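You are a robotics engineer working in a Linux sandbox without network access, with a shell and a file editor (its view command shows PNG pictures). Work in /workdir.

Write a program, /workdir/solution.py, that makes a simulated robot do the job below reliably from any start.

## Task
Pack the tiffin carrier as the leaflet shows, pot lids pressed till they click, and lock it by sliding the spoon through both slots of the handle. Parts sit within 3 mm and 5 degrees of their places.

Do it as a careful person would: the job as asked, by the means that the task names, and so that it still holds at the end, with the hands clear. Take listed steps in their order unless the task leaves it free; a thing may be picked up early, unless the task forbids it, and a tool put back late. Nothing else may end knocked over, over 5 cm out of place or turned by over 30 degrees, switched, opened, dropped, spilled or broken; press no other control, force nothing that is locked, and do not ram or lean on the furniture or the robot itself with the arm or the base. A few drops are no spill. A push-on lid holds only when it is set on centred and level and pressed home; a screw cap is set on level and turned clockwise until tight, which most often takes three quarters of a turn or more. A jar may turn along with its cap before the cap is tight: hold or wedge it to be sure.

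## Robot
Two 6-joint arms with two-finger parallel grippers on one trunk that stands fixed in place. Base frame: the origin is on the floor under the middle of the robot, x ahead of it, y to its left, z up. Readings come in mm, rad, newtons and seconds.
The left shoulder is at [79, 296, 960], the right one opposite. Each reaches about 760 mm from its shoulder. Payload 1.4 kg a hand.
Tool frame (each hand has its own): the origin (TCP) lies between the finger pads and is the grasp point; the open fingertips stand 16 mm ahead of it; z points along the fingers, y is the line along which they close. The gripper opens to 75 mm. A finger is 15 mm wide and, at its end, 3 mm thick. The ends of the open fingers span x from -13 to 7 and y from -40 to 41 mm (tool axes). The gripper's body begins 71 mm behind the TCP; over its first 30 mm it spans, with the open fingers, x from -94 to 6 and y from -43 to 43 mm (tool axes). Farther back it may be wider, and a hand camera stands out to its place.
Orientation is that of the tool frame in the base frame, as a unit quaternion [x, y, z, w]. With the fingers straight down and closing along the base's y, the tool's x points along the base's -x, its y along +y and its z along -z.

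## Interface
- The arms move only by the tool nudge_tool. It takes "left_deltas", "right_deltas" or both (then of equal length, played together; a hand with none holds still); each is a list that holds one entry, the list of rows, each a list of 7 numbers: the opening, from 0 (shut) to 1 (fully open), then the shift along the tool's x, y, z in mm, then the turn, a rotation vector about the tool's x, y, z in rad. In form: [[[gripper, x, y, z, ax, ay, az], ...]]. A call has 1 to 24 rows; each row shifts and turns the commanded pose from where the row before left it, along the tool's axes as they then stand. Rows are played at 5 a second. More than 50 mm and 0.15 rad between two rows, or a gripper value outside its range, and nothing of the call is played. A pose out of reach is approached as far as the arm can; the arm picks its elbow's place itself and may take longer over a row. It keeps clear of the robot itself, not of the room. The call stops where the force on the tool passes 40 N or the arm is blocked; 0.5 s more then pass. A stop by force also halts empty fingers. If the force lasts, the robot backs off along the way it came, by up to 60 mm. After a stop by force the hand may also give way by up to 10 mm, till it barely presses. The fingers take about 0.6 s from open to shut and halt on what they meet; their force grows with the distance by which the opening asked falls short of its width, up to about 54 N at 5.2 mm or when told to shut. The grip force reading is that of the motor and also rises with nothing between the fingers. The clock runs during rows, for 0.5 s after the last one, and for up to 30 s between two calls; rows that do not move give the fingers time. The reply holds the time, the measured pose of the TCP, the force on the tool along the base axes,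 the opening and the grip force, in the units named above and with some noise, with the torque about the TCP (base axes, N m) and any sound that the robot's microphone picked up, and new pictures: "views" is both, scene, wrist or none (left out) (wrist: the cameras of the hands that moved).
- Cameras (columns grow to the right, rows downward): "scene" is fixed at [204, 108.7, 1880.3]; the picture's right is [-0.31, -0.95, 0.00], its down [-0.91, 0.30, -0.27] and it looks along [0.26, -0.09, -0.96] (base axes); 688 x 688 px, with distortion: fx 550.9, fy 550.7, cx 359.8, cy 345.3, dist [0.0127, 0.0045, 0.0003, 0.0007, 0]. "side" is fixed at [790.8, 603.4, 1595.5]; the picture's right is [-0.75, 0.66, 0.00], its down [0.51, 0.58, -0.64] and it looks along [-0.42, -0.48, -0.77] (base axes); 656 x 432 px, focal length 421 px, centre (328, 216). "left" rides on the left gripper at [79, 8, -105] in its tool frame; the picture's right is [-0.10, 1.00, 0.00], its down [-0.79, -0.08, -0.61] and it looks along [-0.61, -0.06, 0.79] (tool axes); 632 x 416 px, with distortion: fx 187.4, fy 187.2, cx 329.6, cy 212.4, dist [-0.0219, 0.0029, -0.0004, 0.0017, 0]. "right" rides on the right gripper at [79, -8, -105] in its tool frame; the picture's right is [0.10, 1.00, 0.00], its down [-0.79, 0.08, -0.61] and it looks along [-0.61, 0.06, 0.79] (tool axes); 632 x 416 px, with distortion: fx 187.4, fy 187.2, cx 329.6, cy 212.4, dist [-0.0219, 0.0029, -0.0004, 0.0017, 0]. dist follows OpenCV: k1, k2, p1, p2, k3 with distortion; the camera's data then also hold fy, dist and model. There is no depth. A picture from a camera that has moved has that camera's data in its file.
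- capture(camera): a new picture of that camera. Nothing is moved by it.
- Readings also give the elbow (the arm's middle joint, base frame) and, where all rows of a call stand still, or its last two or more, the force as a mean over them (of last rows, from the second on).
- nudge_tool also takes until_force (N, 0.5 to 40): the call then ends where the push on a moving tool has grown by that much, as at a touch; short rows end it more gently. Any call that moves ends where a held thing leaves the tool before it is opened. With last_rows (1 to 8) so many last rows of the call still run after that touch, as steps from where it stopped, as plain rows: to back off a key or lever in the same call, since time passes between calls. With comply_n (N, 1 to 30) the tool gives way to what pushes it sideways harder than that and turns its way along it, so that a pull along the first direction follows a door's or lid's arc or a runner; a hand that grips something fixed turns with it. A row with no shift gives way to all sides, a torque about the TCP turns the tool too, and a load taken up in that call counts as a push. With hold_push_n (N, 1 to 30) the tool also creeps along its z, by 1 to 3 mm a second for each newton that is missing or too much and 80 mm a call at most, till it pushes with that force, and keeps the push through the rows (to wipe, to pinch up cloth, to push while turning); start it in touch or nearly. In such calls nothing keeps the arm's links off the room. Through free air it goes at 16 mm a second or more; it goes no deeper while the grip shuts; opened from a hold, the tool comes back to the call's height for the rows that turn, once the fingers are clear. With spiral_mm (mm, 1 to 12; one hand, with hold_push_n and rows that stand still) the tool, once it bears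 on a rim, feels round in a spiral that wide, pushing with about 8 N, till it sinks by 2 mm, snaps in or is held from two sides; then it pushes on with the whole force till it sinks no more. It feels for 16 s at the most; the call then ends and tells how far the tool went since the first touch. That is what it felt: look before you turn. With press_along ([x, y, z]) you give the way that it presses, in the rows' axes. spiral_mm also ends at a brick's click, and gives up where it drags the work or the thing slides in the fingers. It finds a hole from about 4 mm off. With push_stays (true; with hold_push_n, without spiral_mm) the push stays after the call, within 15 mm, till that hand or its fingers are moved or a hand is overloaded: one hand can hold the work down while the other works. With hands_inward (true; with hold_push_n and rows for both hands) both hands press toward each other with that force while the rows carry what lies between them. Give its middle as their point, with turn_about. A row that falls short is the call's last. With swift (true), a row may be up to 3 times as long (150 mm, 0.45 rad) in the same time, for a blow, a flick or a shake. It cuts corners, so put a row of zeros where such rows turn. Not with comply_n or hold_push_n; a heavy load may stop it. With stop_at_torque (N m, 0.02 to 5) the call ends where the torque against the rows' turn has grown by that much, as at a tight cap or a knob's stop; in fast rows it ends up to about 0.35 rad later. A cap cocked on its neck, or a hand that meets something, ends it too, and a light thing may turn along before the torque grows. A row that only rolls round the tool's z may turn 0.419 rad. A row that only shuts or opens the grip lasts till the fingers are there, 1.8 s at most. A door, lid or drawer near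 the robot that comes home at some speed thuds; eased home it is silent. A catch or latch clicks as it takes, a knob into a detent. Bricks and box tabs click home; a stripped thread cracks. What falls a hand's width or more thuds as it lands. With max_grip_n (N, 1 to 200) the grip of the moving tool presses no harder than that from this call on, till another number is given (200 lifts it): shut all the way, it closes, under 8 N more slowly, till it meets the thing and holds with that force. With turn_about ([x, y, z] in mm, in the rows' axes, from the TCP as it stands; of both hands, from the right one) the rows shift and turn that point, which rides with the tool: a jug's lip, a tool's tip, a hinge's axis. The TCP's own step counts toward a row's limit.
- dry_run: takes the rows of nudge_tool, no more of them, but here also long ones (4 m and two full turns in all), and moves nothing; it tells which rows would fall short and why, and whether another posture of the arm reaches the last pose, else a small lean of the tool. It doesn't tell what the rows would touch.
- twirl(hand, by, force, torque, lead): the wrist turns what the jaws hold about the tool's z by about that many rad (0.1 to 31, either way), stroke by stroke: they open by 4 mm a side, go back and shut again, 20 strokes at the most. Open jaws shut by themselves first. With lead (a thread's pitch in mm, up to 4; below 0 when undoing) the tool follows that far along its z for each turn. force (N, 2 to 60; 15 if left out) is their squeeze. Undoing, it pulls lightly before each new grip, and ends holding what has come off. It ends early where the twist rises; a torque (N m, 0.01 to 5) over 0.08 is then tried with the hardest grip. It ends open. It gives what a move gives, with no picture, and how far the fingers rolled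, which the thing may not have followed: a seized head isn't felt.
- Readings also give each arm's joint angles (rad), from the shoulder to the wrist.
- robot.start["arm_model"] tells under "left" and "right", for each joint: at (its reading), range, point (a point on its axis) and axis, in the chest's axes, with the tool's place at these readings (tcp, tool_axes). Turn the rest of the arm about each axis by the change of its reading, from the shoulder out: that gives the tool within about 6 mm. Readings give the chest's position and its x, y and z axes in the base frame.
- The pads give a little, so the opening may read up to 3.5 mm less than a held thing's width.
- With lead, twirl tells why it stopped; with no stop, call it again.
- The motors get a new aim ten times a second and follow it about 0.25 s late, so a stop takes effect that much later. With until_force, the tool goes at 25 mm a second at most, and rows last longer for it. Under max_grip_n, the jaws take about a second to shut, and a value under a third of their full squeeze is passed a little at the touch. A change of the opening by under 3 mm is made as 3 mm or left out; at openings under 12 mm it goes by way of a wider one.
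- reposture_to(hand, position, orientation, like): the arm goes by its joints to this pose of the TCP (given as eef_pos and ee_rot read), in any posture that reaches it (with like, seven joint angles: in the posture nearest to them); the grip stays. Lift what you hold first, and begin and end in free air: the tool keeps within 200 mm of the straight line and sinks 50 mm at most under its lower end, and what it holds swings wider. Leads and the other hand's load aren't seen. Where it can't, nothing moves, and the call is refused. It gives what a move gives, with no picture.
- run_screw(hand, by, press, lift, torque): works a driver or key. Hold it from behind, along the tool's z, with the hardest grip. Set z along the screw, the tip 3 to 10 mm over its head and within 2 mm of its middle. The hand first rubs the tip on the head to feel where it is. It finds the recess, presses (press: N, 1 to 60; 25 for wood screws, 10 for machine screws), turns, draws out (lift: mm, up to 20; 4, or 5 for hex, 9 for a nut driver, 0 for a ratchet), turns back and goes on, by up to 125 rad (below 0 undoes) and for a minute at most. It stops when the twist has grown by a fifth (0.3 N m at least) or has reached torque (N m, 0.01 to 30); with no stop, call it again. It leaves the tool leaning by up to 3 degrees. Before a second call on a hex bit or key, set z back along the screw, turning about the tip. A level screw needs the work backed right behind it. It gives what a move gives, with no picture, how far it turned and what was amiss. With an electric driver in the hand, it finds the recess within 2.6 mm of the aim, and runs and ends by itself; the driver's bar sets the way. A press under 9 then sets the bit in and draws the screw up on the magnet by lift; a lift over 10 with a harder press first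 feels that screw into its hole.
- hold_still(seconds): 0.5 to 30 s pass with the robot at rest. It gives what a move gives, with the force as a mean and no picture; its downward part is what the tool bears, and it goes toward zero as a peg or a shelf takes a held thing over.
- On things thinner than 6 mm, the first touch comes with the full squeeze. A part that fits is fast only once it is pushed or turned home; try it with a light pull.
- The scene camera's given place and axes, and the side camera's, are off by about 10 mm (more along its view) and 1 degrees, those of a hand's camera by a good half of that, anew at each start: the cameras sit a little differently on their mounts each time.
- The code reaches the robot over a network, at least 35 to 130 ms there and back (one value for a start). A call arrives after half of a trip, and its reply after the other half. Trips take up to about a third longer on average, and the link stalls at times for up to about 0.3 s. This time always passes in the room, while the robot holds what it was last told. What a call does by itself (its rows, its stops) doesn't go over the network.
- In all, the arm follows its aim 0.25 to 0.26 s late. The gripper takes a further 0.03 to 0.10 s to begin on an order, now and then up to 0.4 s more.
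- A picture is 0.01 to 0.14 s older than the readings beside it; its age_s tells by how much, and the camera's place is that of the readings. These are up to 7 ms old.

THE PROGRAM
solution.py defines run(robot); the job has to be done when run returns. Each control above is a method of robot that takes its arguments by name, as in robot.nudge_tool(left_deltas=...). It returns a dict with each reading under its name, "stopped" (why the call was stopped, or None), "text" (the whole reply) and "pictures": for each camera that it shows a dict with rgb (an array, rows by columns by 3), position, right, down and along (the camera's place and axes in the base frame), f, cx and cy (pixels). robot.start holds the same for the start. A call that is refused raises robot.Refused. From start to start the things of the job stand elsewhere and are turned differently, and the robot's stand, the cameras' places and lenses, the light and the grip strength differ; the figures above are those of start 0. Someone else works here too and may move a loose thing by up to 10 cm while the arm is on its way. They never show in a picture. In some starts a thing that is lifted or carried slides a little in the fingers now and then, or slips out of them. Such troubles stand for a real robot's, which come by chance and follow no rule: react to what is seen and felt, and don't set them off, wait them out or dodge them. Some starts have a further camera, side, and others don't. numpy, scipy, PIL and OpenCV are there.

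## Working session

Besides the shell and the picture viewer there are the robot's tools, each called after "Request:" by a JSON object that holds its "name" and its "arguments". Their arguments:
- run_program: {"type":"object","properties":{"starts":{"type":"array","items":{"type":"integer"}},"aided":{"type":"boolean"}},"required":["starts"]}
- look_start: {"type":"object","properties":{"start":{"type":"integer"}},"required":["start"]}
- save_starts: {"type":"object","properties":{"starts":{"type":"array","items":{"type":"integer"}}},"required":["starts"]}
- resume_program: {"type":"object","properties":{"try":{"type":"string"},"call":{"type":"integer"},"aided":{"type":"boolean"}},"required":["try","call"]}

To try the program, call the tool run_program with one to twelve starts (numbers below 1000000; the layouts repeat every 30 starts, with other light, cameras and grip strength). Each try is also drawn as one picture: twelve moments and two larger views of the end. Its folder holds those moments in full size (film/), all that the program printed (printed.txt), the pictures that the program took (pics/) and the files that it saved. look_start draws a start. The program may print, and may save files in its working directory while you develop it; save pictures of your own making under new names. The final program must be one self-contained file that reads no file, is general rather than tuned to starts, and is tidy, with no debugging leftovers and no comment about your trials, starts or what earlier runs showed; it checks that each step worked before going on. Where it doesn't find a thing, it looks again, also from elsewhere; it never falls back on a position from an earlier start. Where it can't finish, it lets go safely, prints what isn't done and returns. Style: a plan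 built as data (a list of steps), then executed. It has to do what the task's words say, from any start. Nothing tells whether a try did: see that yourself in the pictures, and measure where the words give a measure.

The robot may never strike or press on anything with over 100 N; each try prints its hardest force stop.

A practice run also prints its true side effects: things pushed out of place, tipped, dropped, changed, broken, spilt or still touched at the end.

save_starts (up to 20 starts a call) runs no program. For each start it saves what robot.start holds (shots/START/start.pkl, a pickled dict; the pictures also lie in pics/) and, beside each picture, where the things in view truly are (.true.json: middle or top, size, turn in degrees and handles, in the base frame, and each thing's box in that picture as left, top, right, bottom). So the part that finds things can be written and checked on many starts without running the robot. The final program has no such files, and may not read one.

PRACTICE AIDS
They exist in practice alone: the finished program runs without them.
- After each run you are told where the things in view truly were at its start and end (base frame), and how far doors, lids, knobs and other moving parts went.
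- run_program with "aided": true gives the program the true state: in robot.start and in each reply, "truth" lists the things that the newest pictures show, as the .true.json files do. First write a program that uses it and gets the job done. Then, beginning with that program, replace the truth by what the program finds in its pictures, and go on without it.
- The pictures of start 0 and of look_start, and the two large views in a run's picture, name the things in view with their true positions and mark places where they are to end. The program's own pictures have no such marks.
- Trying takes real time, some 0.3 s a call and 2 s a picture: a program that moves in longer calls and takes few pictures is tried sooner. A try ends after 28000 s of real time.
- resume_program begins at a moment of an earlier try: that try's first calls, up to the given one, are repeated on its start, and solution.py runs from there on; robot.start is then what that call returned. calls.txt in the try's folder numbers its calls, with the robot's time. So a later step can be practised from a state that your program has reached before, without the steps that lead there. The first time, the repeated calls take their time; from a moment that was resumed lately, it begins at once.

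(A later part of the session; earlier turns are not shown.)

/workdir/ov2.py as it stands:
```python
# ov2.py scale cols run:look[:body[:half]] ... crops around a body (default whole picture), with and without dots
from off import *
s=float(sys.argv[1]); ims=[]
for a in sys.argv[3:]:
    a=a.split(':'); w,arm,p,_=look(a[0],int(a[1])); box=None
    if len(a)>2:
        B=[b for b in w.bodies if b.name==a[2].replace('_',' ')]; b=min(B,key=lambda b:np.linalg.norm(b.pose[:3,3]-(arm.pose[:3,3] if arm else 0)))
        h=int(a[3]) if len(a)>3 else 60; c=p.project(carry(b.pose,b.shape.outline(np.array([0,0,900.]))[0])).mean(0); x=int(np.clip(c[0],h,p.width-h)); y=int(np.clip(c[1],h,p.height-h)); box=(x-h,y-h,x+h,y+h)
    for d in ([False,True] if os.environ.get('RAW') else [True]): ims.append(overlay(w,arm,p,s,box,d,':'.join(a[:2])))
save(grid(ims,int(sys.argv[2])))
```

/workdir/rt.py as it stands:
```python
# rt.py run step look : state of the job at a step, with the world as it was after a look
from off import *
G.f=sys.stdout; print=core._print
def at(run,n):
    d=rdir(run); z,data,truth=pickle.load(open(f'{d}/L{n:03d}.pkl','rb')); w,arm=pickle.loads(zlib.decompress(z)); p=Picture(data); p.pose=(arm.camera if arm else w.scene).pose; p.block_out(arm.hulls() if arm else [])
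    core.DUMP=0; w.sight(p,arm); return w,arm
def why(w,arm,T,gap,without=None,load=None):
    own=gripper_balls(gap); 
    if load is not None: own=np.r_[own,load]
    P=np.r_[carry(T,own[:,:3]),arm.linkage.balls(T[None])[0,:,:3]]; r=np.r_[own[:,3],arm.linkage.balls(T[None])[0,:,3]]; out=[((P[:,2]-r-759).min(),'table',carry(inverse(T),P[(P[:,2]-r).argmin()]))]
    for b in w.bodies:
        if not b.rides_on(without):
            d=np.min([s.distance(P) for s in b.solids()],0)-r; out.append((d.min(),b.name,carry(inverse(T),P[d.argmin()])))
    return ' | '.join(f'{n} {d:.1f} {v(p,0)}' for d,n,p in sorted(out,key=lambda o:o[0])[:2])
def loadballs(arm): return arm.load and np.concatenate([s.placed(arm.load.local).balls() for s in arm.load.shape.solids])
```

```bash
cd /workdir && cat hooks.py | head -120; cat lad.py; cat judge.py
```

```text
# ================= DEV HOOKS =================
import pickle, time, base64, zlib, traceback, os
np.set_printoptions(precision=1, suppress=True, linewidth=200)
_print = print
class G: T = {}; robot = None; calls = 0; looks = 0; f = None; t0 = time.time(); last = None; limit = 9999; fails = 0
def log(*a, loud=False):
    _print(*a, file=G.f, flush=True)
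    if loud: _print(*a)
class Proxy:
    start = property(lambda s: G.robot.start)
    def __getattr__(s, name):
        if name.startswith('__'): raise AttributeError(name)
        def call(**k):
            if G.calls > G.limit: raise Abort('too many calls')
            t = time.time(); r = getattr(G.robot, name)(**k); u = G.T.setdefault(name[:3], [0, 0]); G.dt = time.time() - t; u[0] += 1; u[1] += round(time.time() - t, 1); G.calls += 1; G.last = r
            if name == 'capture': G.data = r['pictures'][k['camera']]
            return r
        return call
import sys, types
_m = sys.modules.get('core') if __name__ == 'core' else types.ModuleType('core')
for _k, _v in list(globals().items()):
    if isinstance(_v, type) and _v.__module__ == __name__: _v.__module__ = 'core'; setattr(_m, _k, _v)
sys.modules['core'] = _m
Body.__getstate__ = lambda b: {**b.__dict__, 'own_shape': b.own_shape if b.name == 'fingers' else None}
def _set(b, d):
    b.__dict__.update(d); b.own_shape = {n: s for n, s, _ in THINGS}.get(b.name, d.get('own_shape', d.get('shape')))
def _sets(s, d): s.__dict__.update({'scale': np.ones(3), 'gripped': s, **d})
Shape.__setstate__ = _sets
Body.__setstate__ = _set
def six(T): v = to_vector(T); return np.r_[v[:3], np.degrees(v[3:])]
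def wrap(cls, name, after=None, before=None):
    f = getattr(cls, name)
    def g(*a, **k):
        if before: before(*a, **k)
        try: r = f(*a, **k)
        except Setback as e:
            if after and name in ('play',): after('STOP ' + str(e), *a, **k)
            raise
        if after: after(r, *a, **k)
        return r
    setattr(cls, name, g)
BASEKEYS = ('stopped', 'text', 'time_s', 'pictures', 'chest')
TN = {'pot': 'chutney pot', 'roll': 'pitha roll', 'divider': 'cross divider', 'white laddoo': 'white coconut laddoo', 'handle': 'carrier handle', 'spoon': 'locking spoon'}
def true_of(b, truth=None):
    c = [t for t in truth or G.last.get('truth', ()) if t['name'] == TN.get(b.name, b.name)]
    if not c: return ''
    t = min(c, key=lambda t: np.linalg.norm(t['centre'] - b.pose[:3, 3])); return 'T[%d %d %d y%d t%d]' % (*t['centre'], t['yaw'], t['tilt'])
def v(a, n=1): return '[' + ' '.join(f'{x:.{n}f}' for x in a) + ']'
def a_play(r, arm, commands, **k):
    c = commands[-1]; rd = arm.flange.reading; L = G.last
    extra = {a: b for a, b in L.items() if not a.startswith(BASEKEYS + ('left_', 'right_', 'truth')) and 'allow' not in a}
    log(f'   c{G.calls} {arm.side[0]}{len(commands)} t{L["time_s"]:.1f} r{G.dt:.1f}', v(arm.pose[:3, 3]), 'lag', v(c[:3, 3] - rd[:3, 3]), '%.1f' % apart(c, rd)[1], 'F', v(arm.force, 0), f'g{arm.gap}/{L[arm.side + "_finger_force"]:.0f}', true_of(arm.load) if arm.load else '', r or '', extra or '', k or '')
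    if r: log(L['text'][:1500])
wrap(Arm, 'play', a_play)
def a_creep(r, arm, target, *a, **k): m = arm.miss(target); log('   creep ->', v(m[:3]), v(np.degrees(m[3:])), '' if r else 'SHORT')
wrap(Arm, 'creep', a_creep)
def b_sight(w, picture, arm=None):
    G.before = {b: b.local.copy() for b in w.bodies}; G.hb = arm.pose if arm else None; G.looks += 1
    if DUMP:
        rob = w.robot; pickle.dump((zlib.compress(pickle.dumps((w, arm))), G.data, G.last.get('truth')), open(f'L{G.looks:03d}.pkl', 'wb'))
def a_sight(r, w, picture, arm=None):
    txt = ''
    for b in w.bodies:
        d = six(inverse(G.before[b]) @ b.local)
        if b in G.focus or (b.seen > 100 and b.support < .25): txt += f' | {b.name} {b.seen:.0f} s{b.support:.2f} c{-1 if b.colour is None else b.colour:.1f} d{v(d)}'
    log(f'  LOOK {G.looks} c{G.calls}', arm.side[0] + ' hand%s fg%.2f' % (v(six(inverse(G.hb) @ arm.pose)), arm.fingers.support) if arm else 'scene', txt)
    if DUMP: pickle.dump((picture.pose, [(b.name, b.pose, b.seen, b.support) for b in w.bodies], arm and (arm.pose, arm.gap, arm.sign)), open(f'P{G.looks:03d}.pkl', 'wb'))
G.focus = ()
wrap(World, 'sight', a_sight, b_sight)
wrap(Job, 'watch', None, lambda job, arm, *b, **k: setattr(G, 'focus', b))
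wrap(World, 'locate', None, lambda w, s, p: log(' locate', [b.name for b in s] if len(s) < 9 else 'all', len(p)))
def describe(T):
    z = T[:3, 2]; y = T[:3, 1]; h = np.degrees(np.arctan2(-y[0], y[1])); zz = inverse(turn(Z, h))[:3, :3] @ z
    return 'h%.0f p%.0f r%.0f' % (h, np.degrees(np.arcsin(zz[0])), np.degrees(np.arcsin(y[2])))
G.quiet = False
def a_choose(way, job, step, *a, **k):
    if G.quiet: return
    log(f' WAY {step.name} {way.arm.side} cost {way.cost:.1f} drop {way.drop} from', way.part.pose[:3, 3], 'pick', describe(way.origin @ way.grip), 'put', describe(job.goal(step) @ way.put_turn @ way.grip), 'grip', way.grip[:3, 3])
wrap(Job, 'choose', a_choose)
def a_reh(r, job, place, limit): log(' REHEARSE', v(six(place)), '%.1f' % r, 'cpu %.0f' % time.process_time())
_reh = Job.rehearse
def rehearse(job, step, place, limit=np.inf):
    G.quiet = True; r = _reh(job, step, place, limit); G.quiet = False; a_reh(r, job, place, limit); return r
Job.rehearse = rehearse
_lay = Job.layover
def layover(job, way, step):
    G.quiet = True; r = _lay(job, way, step); G.quiet = False
    if r: log(' LAYOVER', r.place[:3, 3], loud=True)
    return r
Job.layover = layover
wrap(Job, 'misfit', lambda r, job, part, step: log('  MISFIT', part.name, v(r), v(six(inverse(job.goal(step)) @ part.pose))))
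def print(*a, **k):
    if 'file' not in k: _print('!!', *a, file=G.f, flush=True)
    _print(*a, **k)
def tpose(t): return pose(t['centre']) @ turn(Z, t['yaw'])
def report(job, step):
    F = job.frame.pose; txt = ''
    log('  FRAME', v(six(F)), *[f'| {b.name} {v(six(inverse(F) @ b.pose))} {true_of(b)}' for b in job.packed][-2:])
    truth = (G.last or {}).get('truth') or ()
    if step.action != 'pack' or not job.packed or not truth: return
    b = job.packed[-1]; ref = [t for t in truth if t['name'] == ('red tin' if step.name.startswith('pot') or step.name == 'green tin' else 'green tin')]
    mine = [t for t in truth if t['name'] == TN.get(b.name, b.name)]
    if mine and ref:
        t = min(mine, key=lambda t: np.linalg.norm(t['centre'] - b.pose[:3, 3])); R = pose(ref[0]['centre']) @ turn(Z, (ref[0]['yaw'] + 180) % 180 - 90)
        log('  TRUE', b.name, v(carry(inverse(R), t['centre'])), 'yaw %.0f tilt %.0f' % ((t['yaw'] - yaw_of(R)) % 180 - 90, t['tilt']), 'basetilt', ref[0]['tilt'], 'est', v(six(inverse(job.goal(step)) @ b.pose)), 'goal', v(step.place[:3, 3]))
class Abort(Exception): pass
Job.ATTEMPTS = 4
def run(robot):
    G.robot = robot; G.f = open('log.txt', 'w'); first = 0
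    key = round(robot.start['left_eef_pos'][0] + robot.start['right_eef_pos'][1], 1); steps = SUBSETS.get(key, SUBSETS[None])
    log('BEGIN', time.time(), key, steps)
    try:
        if STATE: job, first, G.calls, G.looks = pickle.loads(zlib.decompress(base64.b64decode(STATE)))
        else: job = Job(Proxy())
        G.limit = G.calls + 150 + 27 * len([k for k in steps if k >= first])
        for k in [k for k in steps if k >= first]:
            open(f'S{k:02d}.bin', 'wb').write(zlib.compress(pickle.dumps((job, k, G.calls, G.looks))))
            log(f'STEP {k} {PLAN[k].name} call {G.calls} real {time.time() - G.t0:.0f} cpu {time.process_time():.0f}', {a: (b[0], round(b[1])) for a, b in G.T.items()})
# lad.py kind runs: true offsets from the goal before and after the release, in the axes of the hand's heading
import sys,re,glob,pickle,numpy as np
kind=sys.argv[1]; A=[]
for d in sorted(sum((glob.glob(f'runs/{r}*') for r in sys.argv[2:]),[])):
    last=None
    for l in open(d+'/log.txt'):
        m=re.match(r' WAY (.*) (left|right) cost ([\d.]+) drop (\d+).* put h(-?\d+) p(-?\d+) r(-?\d+)',l)
        if m: way=m.groups()
        m=re.search(r'^   c\d+ .* T\[(\S+) (\S+) (\S+) y',l)
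        if m: last=np.array(m.groups(),float)
        m=re.match(r'  LOOK (\d+)',l)
        if m: n=int(m.group(1))
        m=re.match(r'  TRUE (.*'+kind+r') \[(\S+) (\S+) (\S+)\].* est \[(\S+) (\S+) .* goal \[(\S+) (\S+)',l)
        if m:
            truth=pickle.load(open(f'{d}/L{n:03d}.pkl','rb'))[2]; g=[t for t in truth if t['name']=='green tin']
            if not g: continue
            g=g[0]; a=np.radians((g['yaw']+180)%180-90); R=np.array([[np.cos(a),-np.sin(a)],[np.sin(a),np.cos(a)]]); v=np.array(m.groups()[1:],float)
            h=np.radians(float(way[4])); H=np.array([[np.cos(h),np.sin(h)],[-np.sin(h),np.cos(h)]])
            goal=np.array(g['centre'][:2])+R@v[5:7]; pre=H@(last[:2]-goal); post=H@R@(v[:2]-v[5:7]); A.append(np.r_[pre,post])
            print(d[5:].replace('_start',':'),way[0][0],way[1][0],'d'+way[3],'h%s p%s r%s'%way[4:],v[5:7].astype(int),'pre %.1f %.1f post %.1f %.1f'%(*pre,*post),'tilt',g['tilt'])
A=np.array(A); ok=np.abs(A).max(1)<6; print(A[ok].mean(0).round(2),A[ok].std(0).round(2),(A[ok,2:]-A[ok,:2]).std(0).round(2))
# start | red x y yaw | green x y yaw | pots | divider x y yaw | laddoos | rolls (x y yaw) | lid | handle x y yaw | spoon x y yaw
import sys,numpy as np
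def R(a): a=np.radians(a); return np.array([[np.cos(a),-np.sin(a)],[np.sin(a),np.cos(a)]])
def wrap(a,m): return (a+m/2)%m-m/2
for l in sys.stdin:
    if not l.strip(): continue
    s,red,gr,pots,div,lad,rolls,lid,han,sp=[np.array(x.split(),float) for x in l.split('|')]
    def off(base,p,goals): q=(p[:2]-base[:2])@R(base[2]+90); return min(np.linalg.norm(q-g) for g in np.array(goals,float))
    seats=[R(a)@[34,0] for a in (0,120,240)]; ye=np.r_[(lid[:2]+gr[:2])/2,gr[2]]; fr=np.r_[(red[:2]+gr[:2])/2,(red[2]+gr[2])/2]
    f=lambda xs:' '.join('%.1f'%x for x in xs)
    print(int(s[0]),'green %.1f/%d'%(off(red,gr,[(0,0)]),wrap(gr[2]-red[2],180)),'pots',f(off(red,p,seats) for p in pots.reshape(-1,2)),'div %.1f/%d'%(off(gr,div,[(0,0)]),wrap(div[2]-gr[2],90)),
      'lad',f(off(gr,p,[(35,0),(-35,0),(0,35),(0,-35)]) for p in lad.reshape(-1,2)),'rolls',' '.join('%.1f/%d'%(off(ye,p,[(34,0),(0,0),(-34,0)]),wrap(p[2]-gr[2],180)) for p in rolls.reshape(-1,3)),
      'lid %.1f'%off(gr,lid,[(0,0)]),'handle %.1f/%d'%(off(fr,han,[(0,0)]),wrap(han[2]-fr[2],180)),'spoon %.1f/%d'%(off(fr,sp,[(0,-16.3)]),wrap(sp[2]-fr[2],180)))
```

```bash
cd /workdir && export OMP_NUM_THREADS=1; python3 lad.py laddoo 034 037 040 | awk '{print}' | sort -k2,2 -k3,3 -k6,6 | cut -c1-110
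```

```text
[-0.41  0.17 -0.39  0.08] [0.85 0.8  0.86 0.85] [0.36 0.43]
040:180 o l d17 h-94 p39 r5 [  0 -35] pre 0.3 -0.9 post 0.2 -1.0 tilt 1
040:183 o l d20 h-80 p41 r5 [  0 -35] pre -1.2 0.9 post -1.3 0.9 tilt 1
040:190 o l d20 h-86 p44 r5 [  0 -35] pre -0.7 1.1 post -0.8 1.1 tilt 1
040:189 o l d23 h-74 p46 r5 [  0 -35] pre -0.1 1.3 post -0.1 1.3 tilt 1
034:142 o r d14 h127 p-1 r-4 [  0 -35] pre -1.2 -0.2 post -0.7 0.6 tilt 1
037:154 o r d14 h115 p-1 r-11 [  0 -35] pre -1.0 -1.8 post 3.6 -6.1 tilt 1
040:187 o r d23 h135 p-11 r-4 [  0 -35] pre -0.7 -0.2 post -1.4 -0.9 tilt 1
034:122 o r d20 h91 p11 r0 [  0 -35] pre -1.0 -0.4 post -1.0 0.6 tilt 1
034:133 o r d20 h57 p39 r-5 [ 0 35] pre -0.4 -0.2 post -0.5 -0.2 tilt 1
034:142 o r d20 h67 p39 r-5 [ 0 35] pre -0.8 1.7 post -0.8 1.7 tilt 1
034:145 o r d20 h-24 p39 r-11 [  0 -35] pre -1.2 0.4 post -1.2 0.3 tilt 1
037:151 o r d20 h-28 p39 r-10 [  0 -35] pre -1.3 -1.3 post -1.7 -0.4 tilt 1
037:159 o r d20 h66 p39 r-5 [ 0 35] pre -0.3 1.0 post -0.3 1.1 tilt 1
040:181 o r d20 h54 p39 r-5 [ 0 35] pre 0.5 -0.6 post 0.4 -0.6 tilt 1
040:187 o r d20 h64 p39 r-5 [ 0 35] pre -1.8 -0.1 post -1.8 -0.1 tilt 1
040:189 o r d17 h63 p39 r-5 [ 0 35] pre -1.0 0.9 post -1.0 0.8 tilt 1
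040:193 o r d20 h62 p39 r-5 [ 0 35] pre -0.6 0.6 post -0.6 0.6 tilt 1
034:121 o r d20 h57 p40 r-6 [ 0 35] pre -0.3 1.8 post -0.2 1.8 tilt 1
034:133 o r d20 h-33 p40 r-11 [  0 -35] pre -0.2 0.4 post 0.1 1.9 tilt 1
037:150 o r d17 h52 p40 r-9 [ 0 35] pre -0.3 -1.7 post -0.3 -1.7 tilt 1
037:151 o r d17 h62 p40 r-4 [ 0 35] pre -0.2 -0.3 post -0.1 -0.3 tilt 1
037:154 o r d20 h65 p40 r-6 [ 0 35] pre -1.1 0.0 post -1.0 0.0 tilt 1
037:160 o r d20 h64 p40 r-6 [ 0 35] pre -0.9 0.3 post -0.9 0.3 tilt 1
034:120 o r d20 h64 p41 r-5 [ 0 35] pre -0.3 -1.2 post -0.3 -1.2 tilt 1
034:122 o r d20 h70 p41 r-5 [ 0 35] pre -1.7 -1.3 post -1.7 -1.3 tilt 1
037:163 o r d17 h-29 p41 r-10 [  0 -35] pre -0.3 0.2 post -0.3 0.1 tilt 1
040:180 o r d17 h65 p41 r-5 [ 0 35] pre -0.8 -0.3 post -0.8 -0.3 tilt 1
034:145 o r d20 h56 p44 r-10 [ 0 35] pre -0.7 -0.4 post -0.7 -0.4 tilt 1
037:153 o r d20 h56 p44 r-10 [ 0 35] pre -1.1 -0.1 post -1.0 -0.2 tilt 1
040:183 o r d17 h70 p44 r-5 [ 0 35] pre -0.6 0.5 post -0.2 -0.4 tilt 1
034:123 o r d20 h63 p45 r-6 [ 0 35] pre 1.4 2.5 post 1.3 2.5 tilt 1
037:159 o r d23 h-14 p45 r-11 [  0 -35] pre -0.9 -0.4 post -0.9 -0.4 tilt 1
037:163 o r d20 h92 p45 r-1 [ 0 35] pre 0.7 0.8 post 0.7 0.8 tilt 1
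040:190 o r d20 h55 p45 r-4 [ 0 35] pre -0.7 -0.4 post -0.7 -0.5 tilt 1
034:121 o r d20 h-23 p46 r-10 [  0 -35] pre 0.0 -0.8 post 0.0 -0.8 tilt 1
037:160 o r d20 h-16 p46 r-10 [  0 -35] pre -0.4 69.2 post -0.4 69.2 tilt 1
037:150 o r d23 h-18 p49 r-9 [  0 -35] pre 0.7 0.5 post 0.0 -0.7 tilt 1
037:153 o r d23 h-14 p49 r-11 [  0 -35] pre -1.5 -0.4 post -1.5 -0.4 tilt 1
040:181 o r d23 h-46 p50 r-1 [  0 -35] pre -4.1 1.5 post -4.1 1.5 tilt 1
040:193 o r d17 h-47 p50 r-1 [  0 -35] pre -2.3 -0.3 post -2.3 -0.3 tilt 1
034:120 o r d23 h-16 p51 r-9 [  0 -35] pre -1.1 0.5 post -1.1 0.5 tilt 1
034:123 o r d23 h-16 p51 r-10 [  0 -35] pre -1.5 0.2 post -1.5 0.2 tilt 1
037:154 w r d17 h-15 p21 r0 [35  0] pre 0.2 0.1 post 0.2 0.1 tilt 1
034:122 w r d17 h1 p25 r1 [35  0] pre -0.0 -0.6 post -0.0 -0.6 tilt 1
034:122 w r d17 h1 p30 r1 [-35   0] pre 1.0 0.6 post 1.0 0.6 tilt 1
034:142 w r d20 h-3 p30 r-1 [35  0] pre -1.1 0.8 post -1.2 0.8 tilt 1
034:142 w r d17 h-23 p31 r-1 [-35   0] pre 0.0 0.2 post 0.1 0.1 tilt 1
037:154 w r d17 h-15 p31 r0 [-35   0] pre -0.4 0.9 post -1.1 -0.4 tilt 1
037:163 w r d17 h-8 p31 r-0 [35  0] pre -0.5 0.2 post -0.5 0.2 tilt 1
034:145 w r d17 h-15 p34 r-1 [-35   0] pre 1.5 1.4 post 1.5 1.4 tilt 1
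037:150 w r d17 h-8 p34 r6 [-35   0] pre 0.4 -0.8 post 0.4 -0.8 tilt 1
037:151 w r d17 h-17 p34 r0 [-35   0] pre -0.7 0.6 post -0.4 -0.4 tilt 1
037:153 w r d17 h-4 p34 r5 [-35   0] pre -0.1 0.5 post -1.0 0.5 tilt 1
034:133 w r d17 h-23 p35 r-1 [-35   0] pre -0.5 -0.3 post -0.5 -0.3 tilt 1
034:133 w r d20 h-23 p35 r-1 [35  0] pre 0.5 0.3 post 0.5 0.3 tilt 1
040:181 w r d17 h-26 p35 r-1 [-35   0] pre -0.8 1.6 post 0.6 1.1 tilt 1
040:187 w r d20 h-16 p35 r-1 [-35   0] pre 0.5 0.5 post 0.5 0.5 tilt 1
040:190 w r d20 h-6 p35 r1 [-35   0] pre -0.2 -0.1 post 0.8 0.1 tilt 1
040:193 w r d17 h-17 p35 r-1 [-35   0] pre -0.7 0.6 post -0.7 0.6 tilt 1
034:121 w r d17 h-23 p36 r-0 [-35   0] pre -0.5 -0.9 post -0.5 -0.9 tilt 1
037:163 w r d17 h-29 p36 r0 [-35   0] pre -0.7 -0.2 post -0.7 -0.1 tilt 1
040:180 w r d20 h85 p36 r-0 [-35   0] pre 0.4 -0.6 post 0.5 -1.6 tilt 1
034:145 w r d20 h-14 p39 r-1 [35  0] pre -0.1 1.1 post 0.2 0.1 tilt 1
037:151 w r d20 h-18 p39 r0 [35  0] pre -1.5 -0.2 post -1.2 -1.2 tilt 1
037:159 w r d20 h-14 p40 r-1 [-35   0] pre -0.4 0.9 post -0.4 0.9 tilt 1
040:181 w r d20 h-17 p40 r-1 [35  0] pre -0.3 1.2 post -0.4 1.2 tilt 1
040:183 w r d20 h-11 p40 r-1 [-35   0] pre 0.3 0.4 post 0.3 0.4 tilt 1
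040:187 w r d20 h-6 p40 r-1 [35  0] pre -0.6 -0.4 post -0.6 -0.4 tilt 1
040:189 w r d20 h-14 p40 r-1 [-35   0] pre 0.5 -0.1 post 0.7 -1.0 tilt 1
040:189 w r d20 h-14 p40 r4 [35  0] pre 0.2 1.3 post 0.4 0.4 tilt 1
040:193 w r d20 h-17 p40 r-1 [35  0] pre 0.4 0.4 post 0.4 0.4 tilt 1
034:120 w r d20 h-16 p41 r1 [-35   0] pre -1.1 -0.4 post -0.9 -1.3 tilt 1
034:121 w r d20 h-23 p41 r-0 [35  0] pre -0.1 -0.4 post -0.1 -0.4 tilt 1
034:123 w r d20 h-17 p41 r0 [-35   0] pre -0.4 0.2 post -0.4 0.2 tilt 1
037:160 w r d20 h-16 p41 r-0 [-35   0] pre -0.7 1.2 post -0.7 1.2 tilt 1
037:150 w r d20 h-8 p44 r1 [35  0] pre -0.1 -1.2 post -0.1 -1.2 tilt 1
040:190 w r d20 h-6 p44 r1 [35  0] pre 1.3 -0.8 post 1.3 -0.8 tilt 1
037:159 w r d20 h-4 p45 r-1 [35  0] pre 1.2 0.1 post 0.2 0.1 tilt 1
040:180 w r d20 h-5 p45 r1 [35  0] pre 0.3 -0.9 post 0.2 -1.0 tilt 1
040:183 w r d20 h-1 p45 r-1 [35  0] pre 0.6 0.7 post 0.6 0.7 tilt 1
034:120 w r d20 h-5 p46 r0 [35  0] pre 0.2 0.1 post -0.8 -0.1 tilt 1
034:123 w r d20 h-6 p46 r-0 [35  0] pre -0.7 0.6 post 0.3 0.7 tilt 1
037:160 w r d20 h-6 p46 r-0 [35  0] pre -0.6 -0.4 post -0.6 -0.4 tilt 1
037:153 w r d20 h-4 p49 r-1 [35  0] pre -1.0 0.4 post -0.0 0.5 tilt 1
```

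```bash
cd /workdir && cat src/s5_belief.py
```

```text
# ---------------------------------------------------------------- where things truly are

def doubt(across, up, tilt, yaw):
    """Standard deviations of a pose, from mm and degrees."""
    return np.r_[across, across, up, np.radians([tilt, tilt, yaw])]


class Belief:
    """The joint uncertainty of all estimated poses (a Kalman filter's covariance)."""

    def __init__(self):
        self.covariance = np.zeros((0, 0))
        self.nodes = []

    def enter(self, node, sizes):
        start = len(self.covariance)
        self.covariance = np.pad(self.covariance, (0, len(sizes)))
        self.nodes.append(node)
        node.slot = slice(start, start + len(sizes))
        self.loosen(node, np.diag(sizes))

    def loosen(self, node, motions, keep=1.0):
        """Keeps that share of a node's error and adds a fresh one, made of the motions in a matrix's columns."""
        self.covariance[node.slot] *= keep
        self.covariance[:, node.slot] *= keep
        self.covariance[node.slot, node.slot] += motions @ motions.T

    def correct(self, change):
        for node in self.nodes:
            node.correct(change[node.slot])

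    def snapshot(self):
        return self.covariance.copy(), [dict(vars(node)) for node in self.nodes]

    def restore(self, snapshot):
        self.covariance = snapshot[0].copy()
        for node, fields in zip(self.nodes, snapshot[1]):
            vars(node).update(fields)

    def jacobian(self, node):
        """How a node twists in the world with each of the estimated numbers."""
        result = np.zeros((6, len(self.covariance)))
        while node is not None:
            result[:, node.slot] = node.twists()
            node = node.parent
        return result


class Node:
    """A frame whose pose in its parent is estimated."""

    def __init__(self, belief, parent, local, sizes):
        self.parent, self.local = parent, local
        belief.enter(self, sizes)

    @property
    def pose(self):
        return self.local if self.parent is None else self.parent.pose @ self.local

    def twists(self):
        return adjoint(self.pose)

    def correct(self, change):
        self.local = self.local @ from_vector(change)

    def rides_on(self, other):
        return self is other or (self.parent is not None and self.parent.rides_on(other))


class Flange(Node):
    """Where an arm's tool stands, going by its reading and by the errors learned of that arm."""

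    def __init__(self, belief, linkage, reading):
        self.linkage, self.errors = linkage, np.zeros(len(linkage.ERROR_SIZES))
        super().__init__(belief, None, reading, linkage.ERROR_SIZES)
        self.read(reading)

    def read(self, reading):
        self.reading, self.modes = reading, self.linkage.error_modes(reading)
        self.correct(0)

    def offset(self, modes):
        centre = pose(self.linkage.wrist)
        return centre @ from_vector(modes @ self.errors) @ inverse(centre)

    def correct(self, change):
        self.errors = self.errors + change
        self.local = self.reading @ self.offset(self.modes)

    def twists(self):
        return adjoint(self.reading @ pose(self.linkage.wrist)) @ self.modes

    def reading_for(self, target):
        """The reading at which the tool truly stands at the target."""
        reading = target @ inverse(self.offset(self.modes))
        for _ in range(2):
            reading = target @ inverse(self.offset(self.linkage.error_modes(reading)))
        return reading


class Body(Node):
    """A node with a shape. After a look, `seen` is the length of its edges in view, `support` how well they fit."""

    def __init__(self, belief, name, shape, parent=None):
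        super().__init__(belief, parent, np.eye(4), np.zeros(6))
        self.belief, self.name, self.own_shape = belief, name, shape
        self.seen, self.support, self.colour = 0.0, 0.0, None

    @property
    def in_hand(self):
        return self.parent is not None and not isinstance(self.parent, Body)

    @property
    def shape(self):
        return self.own_shape.gripped if self.in_hand else self.own_shape

    def loosen(self, sizes, keep=1.0):
        self.belief.loosen(self, np.diag(sizes * self.shape.shown), keep)

    def may_have_moved(self, factor):
        """Allows for what can happen to the body between two looks, times a factor."""
        if self.parent is None:
            self.loosen(min(factor, max(3, self.shape.radius / 5)) * doubt(1.5, 0.1, 0.1, 0.8))
        elif not self.in_hand:
            self.loosen(factor * doubt(0.3, 0.1, 0.1, 0.2))
        elif self.shape.globes:
            self.belief.loosen(self, factor * self.shape.slack * adjoint(inverse(self.local))[:, :3] * [0.7, 0.2, 0.7])
        else:
            in_the_jaws = adjoint(inverse(self.local)) * np.r_[1, 0.4, 1, np.radians([1, 2, 1])]
            self.belief.loosen(self, factor * self.shape.slack * self.shape.shown[:, None] * in_the_jaws)

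    def settle(self, parent, frame, sizes):
        """Takes the body to be at that pose in the world, and to ride on the parent from now on."""
        self.parent, self.local = parent, frame if parent is None else inverse(parent.pose) @ frame
        self.loosen(sizes, keep=0)

    def shows_well(self):
        return self.seen > 40 and self.support > 0.28 and (self.colour is None or self.colour > 0.35)

    def is_missing(self):
        """Whether the last picture had a good view of a loose body's place and showed nothing of it there."""
        in_view = self.parent is None and self.shape.radius > 0 and self.seen > max(110, 4 * self.shape.radius)
        return in_view and self.support < 0.15 and (self.colour is None or self.colour < 0.3)

    def solids(self):
        frame = self.pose
        return [solid.placed(frame) for solid in self.shape.solids]


class Sighting:
    """Brings the belief into line with the edges in one picture."""

    EDGE_WEIGHT = 0.35
    LEAST_SUPPORT = 0.22

    def __init__(self, belief, picture, camera, bodies, fingers=None):
        self.belief, self.picture, self.camera = belief, picture, camera
        self.bodies, self.fingers = bodies + [fingers] * (fingers is not None), fingers
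        self.change = np.zeros(len(belief.covariance))
        self.random = np.random.default_rng(0)
        self.edges = {}

    def apply(self, change):
        self.belief.correct(change)
        self.change += change
        self.picture.pose = self.camera.pose

    def pick_edges(self):
        """Keeps, of each body, the edge points that the camera can see."""
        self.picture.pose = self.camera.pose
        eye = self.picture.pose[:3, 3]
        solids = [solid for body in self.bodies for solid in body.solids()]
        outlines = [body.shape.outline(carry(inverse(body.pose), eye)) for body in self.bodies]
        owner = np.concatenate([np.full(len(points), k) for k, (points, _) in enumerate(outlines)])
        points = np.concatenate([carry(body.pose, points) for body, (points, _) in zip(self.bodies, outlines)])
        shown = self.picture.shows(points) | np.array([body is self.fingers for body in self.bodies])[owner]
        shown[shown] = ~hidden_by(solids, eye, points[shown])
        self.edges = {body: (points[shown[owner == k]], spans[shown[owner == k]])
                      for k, (body, (points, spans)) in enumerate(zip(self.bodies, outlines))
                      if shown[owner == k].sum() >= 6}
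        return solids

    def linearise(self, body):
        """Pixels, normals and weights of a body's edge points, their flow, and the twist that drives it."""
        points, spans = self.edges[body]
        frame = body.pose
        points = carry(frame, points)
        flow = self.picture.flow(points)
        tangents = np.einsum("nij,nj->ni", flow[..., :3], spans @ frame[:3, :3].T)
        weights = np.minimum(np.linalg.norm(tangents, axis=1) / 3, 1)
        twist = self.belief.jacobian(body) - self.belief.jacobian(self.camera)
        return self.picture.project(points), unit(tangents[:, ::-1] * [1, -1]), weights, flow, twist

    def search(self, bodies, covariance):
        """Tries many poses of the bodies within their doubt and moves to the best. Returns the doubt left."""
        parts = [self.linearise(body) for body in bodies if body in self.edges]
        if not parts:
            return covariance
        pixels, normals, weights = (np.concatenate([part[k] for part in parts]) for k in range(3))
        slopes = np.concatenate([flow @ twist for *_, flow, twist in parts])
        chosen = evenly(weights, 300)
        pixels, normals, slopes = pixels[chosen], normals[chosen], slopes[chosen]
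        flat = slopes.reshape(2 * len(chosen), -1)
        values, vectors = np.linalg.eigh(covariance)
        root = vectors * np.sqrt(np.maximum(values, 0))
        _, sizes, ways = np.linalg.svd(flat @ root, full_matrices=False)
        modes, sizes = root @ ways[:6].T, sizes[:6] / np.sqrt(len(chosen)) + 1e-6
        if sizes[0] < 0.7:
            return covariance
        moves, best, width = (flat @ modes).T, np.zeros((1, 6)), np.full(6, 1.4)
        for sigma in [s for s in (8, 4, 2) if s < sizes[0]] + [1, 1]:
            tries = best[self.random.integers(len(best), size=1500)] + self.random.normal(size=(1500, 6)) * width
            tries[:len(best)], tries[-1] = best, 0
            scores = self.picture.edge_score(pixels + (tries @ moves).reshape(len(tries), -1, 2), normals, sigma)
            merit = scores.mean(1) - dot(tries, tries) * 0.15 / (weights.sum() + 10)
            best, width = tries[np.argsort(-merit)[:20]], np.minimum(0.7, 0.5 * sigma / sizes)
        self.apply(modes @ best[0])
        return covariance - (modes * (sizes ** 2 / (sizes ** 2 + 0.1))) @ modes.T

    def refine(self, bodies, sigmas):
        """Draws the bodies' edges to the nearest ones in the picture. Returns the covariance after that."""
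        prior = posterior = self.belief.covariance
        bodies = [body for body in bodies if body in self.edges]
        for sigma in sigmas if bodies else ():
            information, pull = np.zeros_like(prior), np.zeros(len(prior))
            for body in bodies:
                pixels, normals, weights, flow, twist = self.linearise(body)
                offsets, clear = self.picture.edges_across(pixels, normals, int(2.5 * sigma + 1))
                near = clear * np.exp(-0.5 * (offsets / sigma) ** 2)
                total = near.sum(1)
                trust = weights * np.minimum(total, 1) * total / (total + 0.15)
                body.seen, body.support = 3 * weights.sum(), trust.sum() / weights.sum()
                slopes = np.einsum("ni,nij->nj", normals, flow)
                trusted = slopes.T * trust * self.EDGE_WEIGHT
                information += twist.T @ (trusted @ slopes) @ twist
                pull += twist.T @ (trusted @ (dot(near, offsets) / np.maximum(total, 1e-9)))
            posterior = np.linalg.solve(np.eye(len(prior)) + prior @ information, prior)
            self.apply(posterior @ (pull + information @ self.change) - self.change)
        return (posterior + posterior.T) / 2

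    def judge_colours(self, solids):
        for body in self.bodies:
            spots = carry(body.pose, body.shape.spots)
            spots = spots[self.picture.shows(spots) & ~hidden_by(solids, self.picture.pose[:3, 3], spots)]
            enough = len(spots) >= 3 and body.shape.colour != "steel"
            body.colour = self.picture.likeness(body.shape.colour, self.picture.project(spots)).mean() if enough else None

    def run(self, groups):
        """Each group of bodies is first searched for as one. Bodies that don't fit are left as they were."""
        for body in self.bodies:
            body.seen = body.support = 0.0
        left = self.belief.covariance
        self.pick_edges()
        for group in groups:
            left = self.search(group, left)
        self.pick_edges()
        for body in sorted(self.edges, key=lambda body: -len(self.edges[body][0])):
            left = self.search([body], left)
        self.refine(self.bodies, (1.3, 1.0))
        solids = self.pick_edges()
        self.refine(self.bodies, (0.9, 0.7, 0.7))
        self.judge_colours(solids)
        fitting = [body for body in self.edges if body.support > self.LEAST_SUPPORT]
        if fitting:
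            self.belief.covariance = self.refine(fitting, (0.7, 0.7, 0.7))
        else:
            self.apply(-self.change.copy())
```

```bash
cd /workdir && export OMP_NUM_THREADS=1; cat t14.py; grep -a -h -E "WAY (orange|roll)|LAYOVER" runs/040_start*/log.txt | cut -c1-120
```

```text
from sc3 import *
import sc3
sc3.VERB=1
for a in sys.argv[1:]:
    run,ks=a.split(':'); print(run)
    for k in map(int,ks.split(',')):
        job=state(run,k); t=time.time(); job.pack(PLAN[k],0); print('      %.0fs'%(time.time()-t))
 WAY orange laddoo right cost 10.7 drop 17 from [ 526.3 -208.5  758.9] pick h10 p40 r-5 put h65 p41 r-5 grip [-6.2  1.2 
 WAY orange laddoo right cost 11.6 drop 17 from [ 520.9 -156.4  759. ] pick h40 p40 r-5 put h65 p41 r-5 grip [-6.2  1.2 
 WAY orange laddoo right cost 28.8 drop 23 from [ 596.3 -207.7  758.9] pick h110 p-10 r-10 put h136 p-9 r-11 grip [ 4.  
 LAYOVER [444.1 -58.  759. ]
 WAY orange laddoo right cost 2.4 drop 0 from [ 596.3 -207.7  758.9] pick h10 p25 r-0 put h70 p25 r0 grip [-3.1  0.  32.
 WAY orange laddoo left cost 10.1 drop 17 from [445.  -57.8 759. ] pick h-60 p40 r5 put h-94 p39 r5 grip [-6.2 -1.2 31.1
 WAY roll right cost 22.2 drop 8 from [ 454.5 -283.   759. ] pick h91 p40 r-0 put h75 p40 r-9 grip [-0.  -0.4 21.9]
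 WAY roll right cost 8.1 drop 6 from [ 402.4 -283.5  759.1] pick h91 p40 r-0 put h75 p41 r1 grip [-0.  -0.4 21.9]
 WAY roll right cost 10.5 drop 16 from [ 350.4 -284.1  759.3] pick h91 p35 r-0 put h75 p36 r1 grip [-0.   0.6 22.4]
 WAY orange laddoo right cost 10.6 drop 20 from [ 565.3 -359.1  759. ] pick h10 p40 r-5 put h54 p39 r-5 grip [-6.2  1.2 
 WAY orange laddoo right cost 17.1 drop 23 from [ 635.3 -360.9  759. ] pick h-20 p50 r-0 put h-46 p50 r-1 grip [-8.1  0.
 WAY roll right cost 14.6 drop 21 from [ 386.4 -428.2  759. ] pick h-91 p45 r-0 put h66 p44 r0 grip [-0.  10.6 21.3]
 WAY roll right cost 6.0 drop 8 from [ 438.6 -429.3  759.1] pick h-91 p40 r-0 put h65 p39 r0 grip [-0.  -0.4 21.9]
 WAY roll right cost 8.2 drop 16 from [ 490.7 -430.7  759.2] pick h-91 p30 r0 put h65 p29 r0 grip [-0.   1.7 22.8]
 WAY orange laddoo right cost 12.3 drop 17 from [ 541.8 -256.3  759. ] pick h0 p45 r-5 put h70 p44 r-5 grip [-7.1  1.2 3
 WAY orange laddoo right cost 20.8 drop 20 from [ 611.7 -256.5  758.9] pick h0 p50 r0 put h-30 p50 r-1 grip [-8.1  0.  3
 LAYOVER [ 392.1 -173.6  758.9]
 WAY orange laddoo right cost 2.7 drop 0 from [ 611.7 -256.5  758.9] pick h0 p35 r0 put h40 p35 r0 grip [-5.1  0.  31.5]
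 WAY orange laddoo left cost 11.4 drop 20 from [ 391.6 -172.7  759. ] pick h-60 p40 r5 put h-80 p41 r5 grip [-6.2 -1.2 3
 WAY roll right cost 28.1 drop 8 from [ 468.6 -329.1  759.2] pick h-90 p45 r0 put h77 p43 r-15 grip [-0.   4.6 21.3]
 WAY roll right cost 22.2 drop 8 from [ 416.7 -329.   759.2] pick h-90 p45 r0 put h75 p44 r-5 grip [-0.   4.6 21.3]
 WAY roll right cost 13.3 drop 21 from [ 364.6 -328.9  759.1] pick h-90 p45 r-0 put h75 p44 r0 grip [-0.  10.6 21.3]
 WAY orange laddoo right cost 12.5 drop 20 from [ 578.5 -275.4  758.9] pick h-10 p40 r-5 put h64 p39 r-5 grip [-6.2  1.2
 WAY orange laddoo right cost 15.3 drop 23 from [ 508.5 -274.4  759. ] pick h90 p-10 r-5 put h135 p-11 r-4 grip [ 4.   1
 WAY roll right cost 14.9 drop 21 from [ 434.7 -346.8  759.1] pick h-91 p45 r0 put h75 p44 r-0 grip [-0.  10.6 21.3]
 WAY roll right cost 6.0 drop 8 from [ 382.5 -346.3  759.1] pick h-91 p40 r-0 put h74 p39 r0 grip [-0.  -0.4 21.9]
 WAY roll right cost 8.4 drop 16 from [ 330.4 -345.6  759. ] pick h-91 p35 r-0 put h75 p34 r0 grip [-0.   6.6 22.4]
 WAY orange laddoo right cost 11.4 drop 17 from [ 596.9 -323.6  759. ] pick h10 p40 r-5 put h63 p39 r-5 grip [-6.2  1.2 
 WAY orange laddoo right cost 23.5 drop 20 from [ 666.8 -323.1  759. ] pick h20 p40 r-10 put h-14 p40 r-11 grip [-6.2  2
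 LAYOVER [ 515.4 -172.7  759.2]
 WAY orange laddoo right cost 3.0 drop 0 from [ 666.8 -323.1  759. ] pick h-0 p35 r-0 put h40 p35 r0 grip [-5.1  0.  31.
 WAY orange laddoo left cost 15.1 drop 23 from [ 515.1 -172.   759. ] pick h-60 p45 r5 put h-74 p46 r5 grip [-7.1 -1.2 3
 WAY roll right cost 25.5 drop 8 from [ 524.6 -397.6  759.1] pick h-89 p40 r0 put h75 p39 r-15 grip [-0.  -0.4 21.9]
 WAY roll right cost 11.1 drop 8 from [ 472.6 -398.2  759. ] pick h-89 p45 r-0 put h75 p44 r0 grip [-0.   4.6 21.3]
 WAY roll right cost 11.3 drop 21 from [ 420.4 -398.7  759.1] pick h-90 p40 r-0 put h75 p39 r0 grip [-0.   5.6 21.9]
 WAY orange laddoo right cost 11.3 drop 20 from [ 571.1 -274.4  758.8] pick h-10 p45 r-5 put h55 p45 r-4 grip [-7.1  1.2
 WAY orange laddoo right cost 27.7 drop 23 from [ 641.  -275.3  758.8] pick h0 p50 r-10 put h-15 p49 r-9 grip [-8.1  2.3
 LAYOVER [ 492.6 -122.   759.1]
 WAY orange laddoo right cost 2.7 drop 0 from [ 641.  -275.3  758.8] pick h0 p35 r0 put h40 p35 r0 grip [-5.1  0.  31.5]
 WAY orange laddoo left cost 10.7 drop 20 from [ 492.1 -121.8  759. ] pick h-60 p45 r5 put h-86 p44 r5 grip [-7.1 -1.2 3
 WAY roll right cost 26.2 drop 8 from [ 497.3 -347.3  759. ] pick h-90 p40 r-0 put h74 p40 r-15 grip [-0.  -0.4 21.9]
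 WAY roll right cost 14.4 drop 6 from [ 445.2 -346.3  759.1] pick h-91 p45 r0 put h74 p46 r1 grip [-0.   4.6 21.3]
 WAY roll right cost 12.7 drop 21 from [ 393.1 -345.8  759.2] pick h-91 p40 r-0 put h74 p41 r1 grip [-0.   5.6 21.9]
 WAY orange laddoo right cost 10.1 drop 20 from [ 538.7 -409.8  758.9] pick h-30 p40 r-5 put h62 p39 r-5 grip [-6.2  1.2
 WAY orange laddoo right cost 12.3 drop 17 from [ 608.6 -409.4  758.8] pick h-10 p50 r0 put h-47 p50 r-1 grip [-8.1  0. 
 WAY roll right cost 14.6 drop 21 from [ 466.4 -483.4  759.2] pick h-90 p45 r0 put h73 p45 r-1 grip [-0.  10.6 21.3]
 WAY roll right cost 5.8 drop 8 from [ 414.4 -484.   759.2] pick h-90 p35 r-0 put h73 p34 r-0 grip [-0.  -5.4 22.4]
 WAY roll right cost 7.3 drop 16 from [ 362.2 -484.6  759. ] pick h-90 p30 r-0 put h73 p29 r-0 grip [-0.   1.7 22.8]
```

```bash
cd /workdir && export OMP_NUM_THREADS=1; python3 ry.py 034 037 040 | cut -c1-140 | sort -k2,2 | tail -70; cat ry.py | head -30
```

```text
[-0.1 -0.3  0.1 -0.3] [1.  1.1 1.2 0.7] [1.2 0.8]
0 [ 0.1 -0.   0.4 -0.1] [0.9 1.1 1.7 0.6]
34 [-0.1  0.  -0.1 -0.3] [1.2 1.2 0.9 1. ]
-34 [-0.2 -0.8 -0.1 -0.6] [0.8 0.9 0.7 0.4]
034_start120 y-g [1.7 0.5 50.4 0.1 0.2 0.0]   | [1.4 -1.6] est [0.6 -1.1] | [-1.5 1.0] est [-0.9 0.5] | [-0.9 -1.8] est [-0.7 -1.2]
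034_start121 y-g [0.7 1.2 50.6 0.0 0.1 -0.4] yt  | [-3.1 -1.9] est [-2.6 -2.1] | [0.4 -2.0] est [1.0 -1.5] | [0.4 -1.5] est [0.9 -0.6]
034_start122 y-g [-1.1 1.0 50.3 0.0 0.0 -0.7]   | [-0.9 -1.8] est [-1.0 -2.4] | [0.1 -0.2] est [0.4 -0.0] | [0.1 -1.7] est [-0.3 -0.6]
034_start123 y-g [1.8 0.2 50.3 0.1 0.2 -0.6]   | [-0.3 -1.2] est [-0.2 -1.4] | [33.7 -1.2] est [-33.7 -0.7] | [-0.3 -0.6] est [0.3 -0.7]
034_start133 y-g [1.3 -0.5 50.4 0.0 0.3 0.8]   | [-0.1 0.1] est [-0.7 -0.1] | [-0.3 0.3] est [1.2 0.2] | [-1.1 -0.7] est [-1.0 -0.5]
034_start142 y-g [0.9 -1.3 50.6 0.3 0.1 -0.4]   | [-0.8 1.2] est [-0.3 0.0] | [-0.3 0.0] est [-0.5 -0.8] | [-1.0 -0.4] est [-0.9 -0.6]
034_start145 y-g [-0.6 -1.4 50.6 0.1 0.1 -0.5]   | [-2.7 1.4] est [-1.8 0.7] | [0.2 1.1] est [0.6 -0.0] | [0.3 -0.0] est [1.1 -0.7]
037_start150 y-g [-0.5 1.6 50.4 0.2 0.1 -0.1]   | [-0.1 -1.6] est [0.4 -1.2] | [-0.6 -2.4] est [2.3 -0.2] | [-1.1 -3.1] est [-0.5 -0.9]
037_start151 y-g [-0.7 -0.7 50.5 0.2 -0.1 -0.1]   | [1.3 -0.6] est [0.0 -0.1] | [-0.4 -0.1] est [0.3 -0.4] | [-0.6 -1.2] est [-0.1 -1.2]
037_start153 y-g [-1.4 0.0 50.6 0.1 0.0 -1.1]   | [-0.8 -0.3] est [-0.1 -0.3] | [1.9 -0.0] est [2.0 0.1] | [0.7 -0.8] est [1.4 -0.6]
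037_start154 y-g [0.4 1.1 50.6 0.2 0.2 -0.1]   | [0.2 -0.1] est [-0.3 -0.7] | [0.5 -1.9] est [0.7 -0.9] | [0.3 -1.8] est [-0.5 -0.5]
037_start159 y-g [-1.1 -1.1 50.5 0.1 -0.0 0.0]   | [-0.0 1.1] est [0.3 0.3] | [0.0 0.3] est [1.8 0.2] | [-0.6 -1.7] est [-0.3 -0.7]
037_start160 y-g [0.9 0.2 50.5 0.1 0.2 -0.3]   | [-0.1 0.5] est [0.1 0.7] | [0.7 0.2] est [0.8 -0.6] | [-2.0 1.0] est [-1.9 0.5]
037_start163 y-g [0.2 1.7 50.3 0.1 0.1 -0.3]   | [1.0 -0.7] est [1.6 -0.4] | [-0.7 -0.9] est [-0.3 -0.8] | [-0.5 -0.5] est [-0.4 -0.2]
040_start180 y-g [0.3 1.3 50.0 -0.4 0.5 0.2]   | [1.3 1.1] est [1.0 -0.0] | [-1.1 1.2] est [-0.8 -0.1] | [0.2 -0.7] est [-0.6 -1.1]
040_start181 y-g [1.2 -0.3 50.4 -0.0 0.3 2.3]   | [1.3 0.4] est [0.9 0.2] | [-0.6 1.2] est [1.8 0.2] | [0.2 0.9] est [-0.4 -0.6]
040_start183 y-g [-0.7 -1.8 50.9 0.1 0.0 -1.1]   | [0.3 2.5] est [0.1 1.8] | [1.5 1.4] est [1.7 0.9] | [-0.1 -0.3] est [0.3 -0.7]
040_start187 y-g [1.6 -0.3 50.5 0.1 0.3 0.7]   | [-0.7 1.1] est [-0.4 0.8] | [1.3 0.6] est [-6.0 -0.3] | [0.4 -0.7] est [0.2 -0.3]
040_start189 y-g [0.9 -0.7 50.4 0.1 0.0 -0.5]   | [0.5 0.7] est [0.2 -0.5] | [1.0 0.6] est [0.5 0.5] | [1.1 -1.6] est [0.7 -0.5]
040_start190 y-g [-0.3 -0.4 50.3 0.1 -0.0 -0.1] yt  | [1.3 0.2] est [0.6 -0.4] | [0.1 0.0] est [1.6 0.6] | [0.9 0.4] est [0.2 -0.6]
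040_start193 y-g [-0.2 -0.2 50.6 0.2 -0.2 -0.1]   | [-0.3 0.6] est [-0.1 0.5] | [-0.5 -0.5] est [-0.5 -0.0] | [-1.0 -0.6] est [-0.5 -0.3]
from rt import *
import re
A=[]
for d in sorted(sum((glob.glob(f'runs/{r}*') for r in sys.argv[1:]),[])):
    run=d[5:]; L=open(d+'/log.txt').read()
    if not os.path.exists(d+'/S20.bin'): continue
    job=state(run,20); w=job.world; g,y=square(w['green tin']),square(w['yellow tin'])
    t=L[L.index('STEP 17'):L.index('STEP 20') if 'STEP 20' in L else None]; n=int(re.findall(r'LOOK (\d+)',t)[-1])
    # gauge: green tin, from all truths in that stretch
    tr=[pickle.load(open(f'{d}/L{int(k):03d}.pkl','rb'))[2] for k in re.findall(r'LOOK (\d+)',t)]
    tr=[x for x in tr if x and any(q['name']=='green tin' for q in x)]
    if not tr: continue
    gt=[q for q in tr[-1] if q['name']=='green tin'][0]; rolls=[q for q in tr[-1] if q['name']=='pitha roll']
    yt=[q for q in tr[-1] if q['name']=='yellow tin']
    dyaw=(gt['yaw']-90-yaw_of(g)+90)%180-90; M=pose(gt['centre'])@turn(Z,dyaw)@pose(-carry(g,[0,0,28]))
    Y=M@y; out=''
    for x in 34,0,-34:
        if not rolls: break
        p=min((carry(inverse(Y),q['centre']) for q in rolls),key=lambda p:np.hypot(p[0]-x,p[1])); e=p-[x,0,13.7]
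        b=min((b for b in w.bodies if b.name=='roll'),key=lambda b:np.linalg.norm(carry(inverse(y),b.pose[:3,3])[:2]-[x,0])); q=carry(inverse(y),b.pose[:3,3])-[x,0,0]
        out+=f' | {v(e[:2])} est {v(q[:2])}'
        if np.abs(e[:2]).max()<6: A.append(np.r_[x,e[:2],q[:2]])
    print(run,'y-g',v(six(inverse(g)@y)),'yt' if yt else '',out)
A=np.array(A); print(A[:,1:].mean(0),A[:,1:].std(0),(A[:,1:3]-A[:,3:]).std(0))
for x in 34,0,-34: print(x,A[A[:,0]==x,1:].mean(0),A[A[:,0]==x,1:].std(0))
```

```bash
cd /workdir && export OMP_NUM_THREADS=1; python3 lg.py 040_start193 13 13 | tail -14 | cut -c1-220; python3 ov2.py 3 2 040_start181:83:green\ tin:120 040_start181:84:green\ tin:120 2>&1 | tail -3
```

```text
c384 r10 [389.2 -99.4 914.1] lag [-0.1 -0.3 0.4] 0.4 F [2 3 -0] g36.0 T[427 -111 900 y-37 t1]
c385 r8 [499.0 -99.2 915.2] lag [0.1 -0.7 -0.9] 0.3 F [-4 -3 -1] g36.0 T[537 -111 902 y-37 t1]
LOOK 98 c386 r h[0.5 0.1 -0.3] fg0.41  | frame 681 s0.39 d[-0.4 2.4 0 -0.2 -0.1 -0.7] | orange laddoo 93 s0.55 d[0.3 0 -0.1 0 0 0]
c387 r1 [498.5 -101.8 913.4] lag [0.1 -1.0 0.1] 0.5 F [1 2 -0] g36.0 T[536 -114 900 y-38 t1]
c388 r3 [498.0 -103.9 884.7] lag [0.5 0.3 -0.8] 0.5 F [1 1 1] g36.0 T[536 -116 872 y-38 t1]
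c389 r1 [498.0 -103.2 883.8] lag [0.7 0.5 -0.4] 0.7 F [-2 -2 -0] g36.0 T[536 -116 871 y-38 t1]
LOOK 99 c390 r h[0.2 0 0.2] fg0.42  | orange laddoo 93 s0.40 d[0.1 0 -0.1 0 0 0]
c391 r2 [498.4 -102.8 867.3] lag [0.5 0.8 -1.8] 0.6 F [0 1 2] g36.0 T[536 -115 855 y-38 t1]
c392 r1 [497.5 -103.7 866.1] lag [1.4 1.6 -0.6] 0.7 F [0 3 1] g39.8
c393 r3 [498.1 -103.2 892.6] lag [0.2 0.4 2.1] 0.5 F [-0 -1 -1] g39.8
LOOK 100 c394 r h[0.3 -0.1 0] fg0.38  | orange laddoo 51 s0.52 d[-1.0 0.1 -0.1 0 0 0]
MISFIT orange laddoo [0.5 0 0] [-0.5 0.2 -0.1 0 0 -30.1]
FRAME [514.7 -77.5 759.2 0.1 -0.2 163.4] | orange laddoo [-0.6 -34.7 57.9 0.7 0.9 -100.9] T[557 -50 835 y93 t1] | orange laddoo [0.6 34.2 58.9 0.4 -1.3 149.0] T[536 -115 836 y-38 t1]
TRUE orange laddoo [-2.1 -34.1 -6.0] yaw 69 tilt 1 basetilt 1 est [-0.5 0.2 -0.1 0 0 -30.1] goal [0 -35.0 3.4]
```

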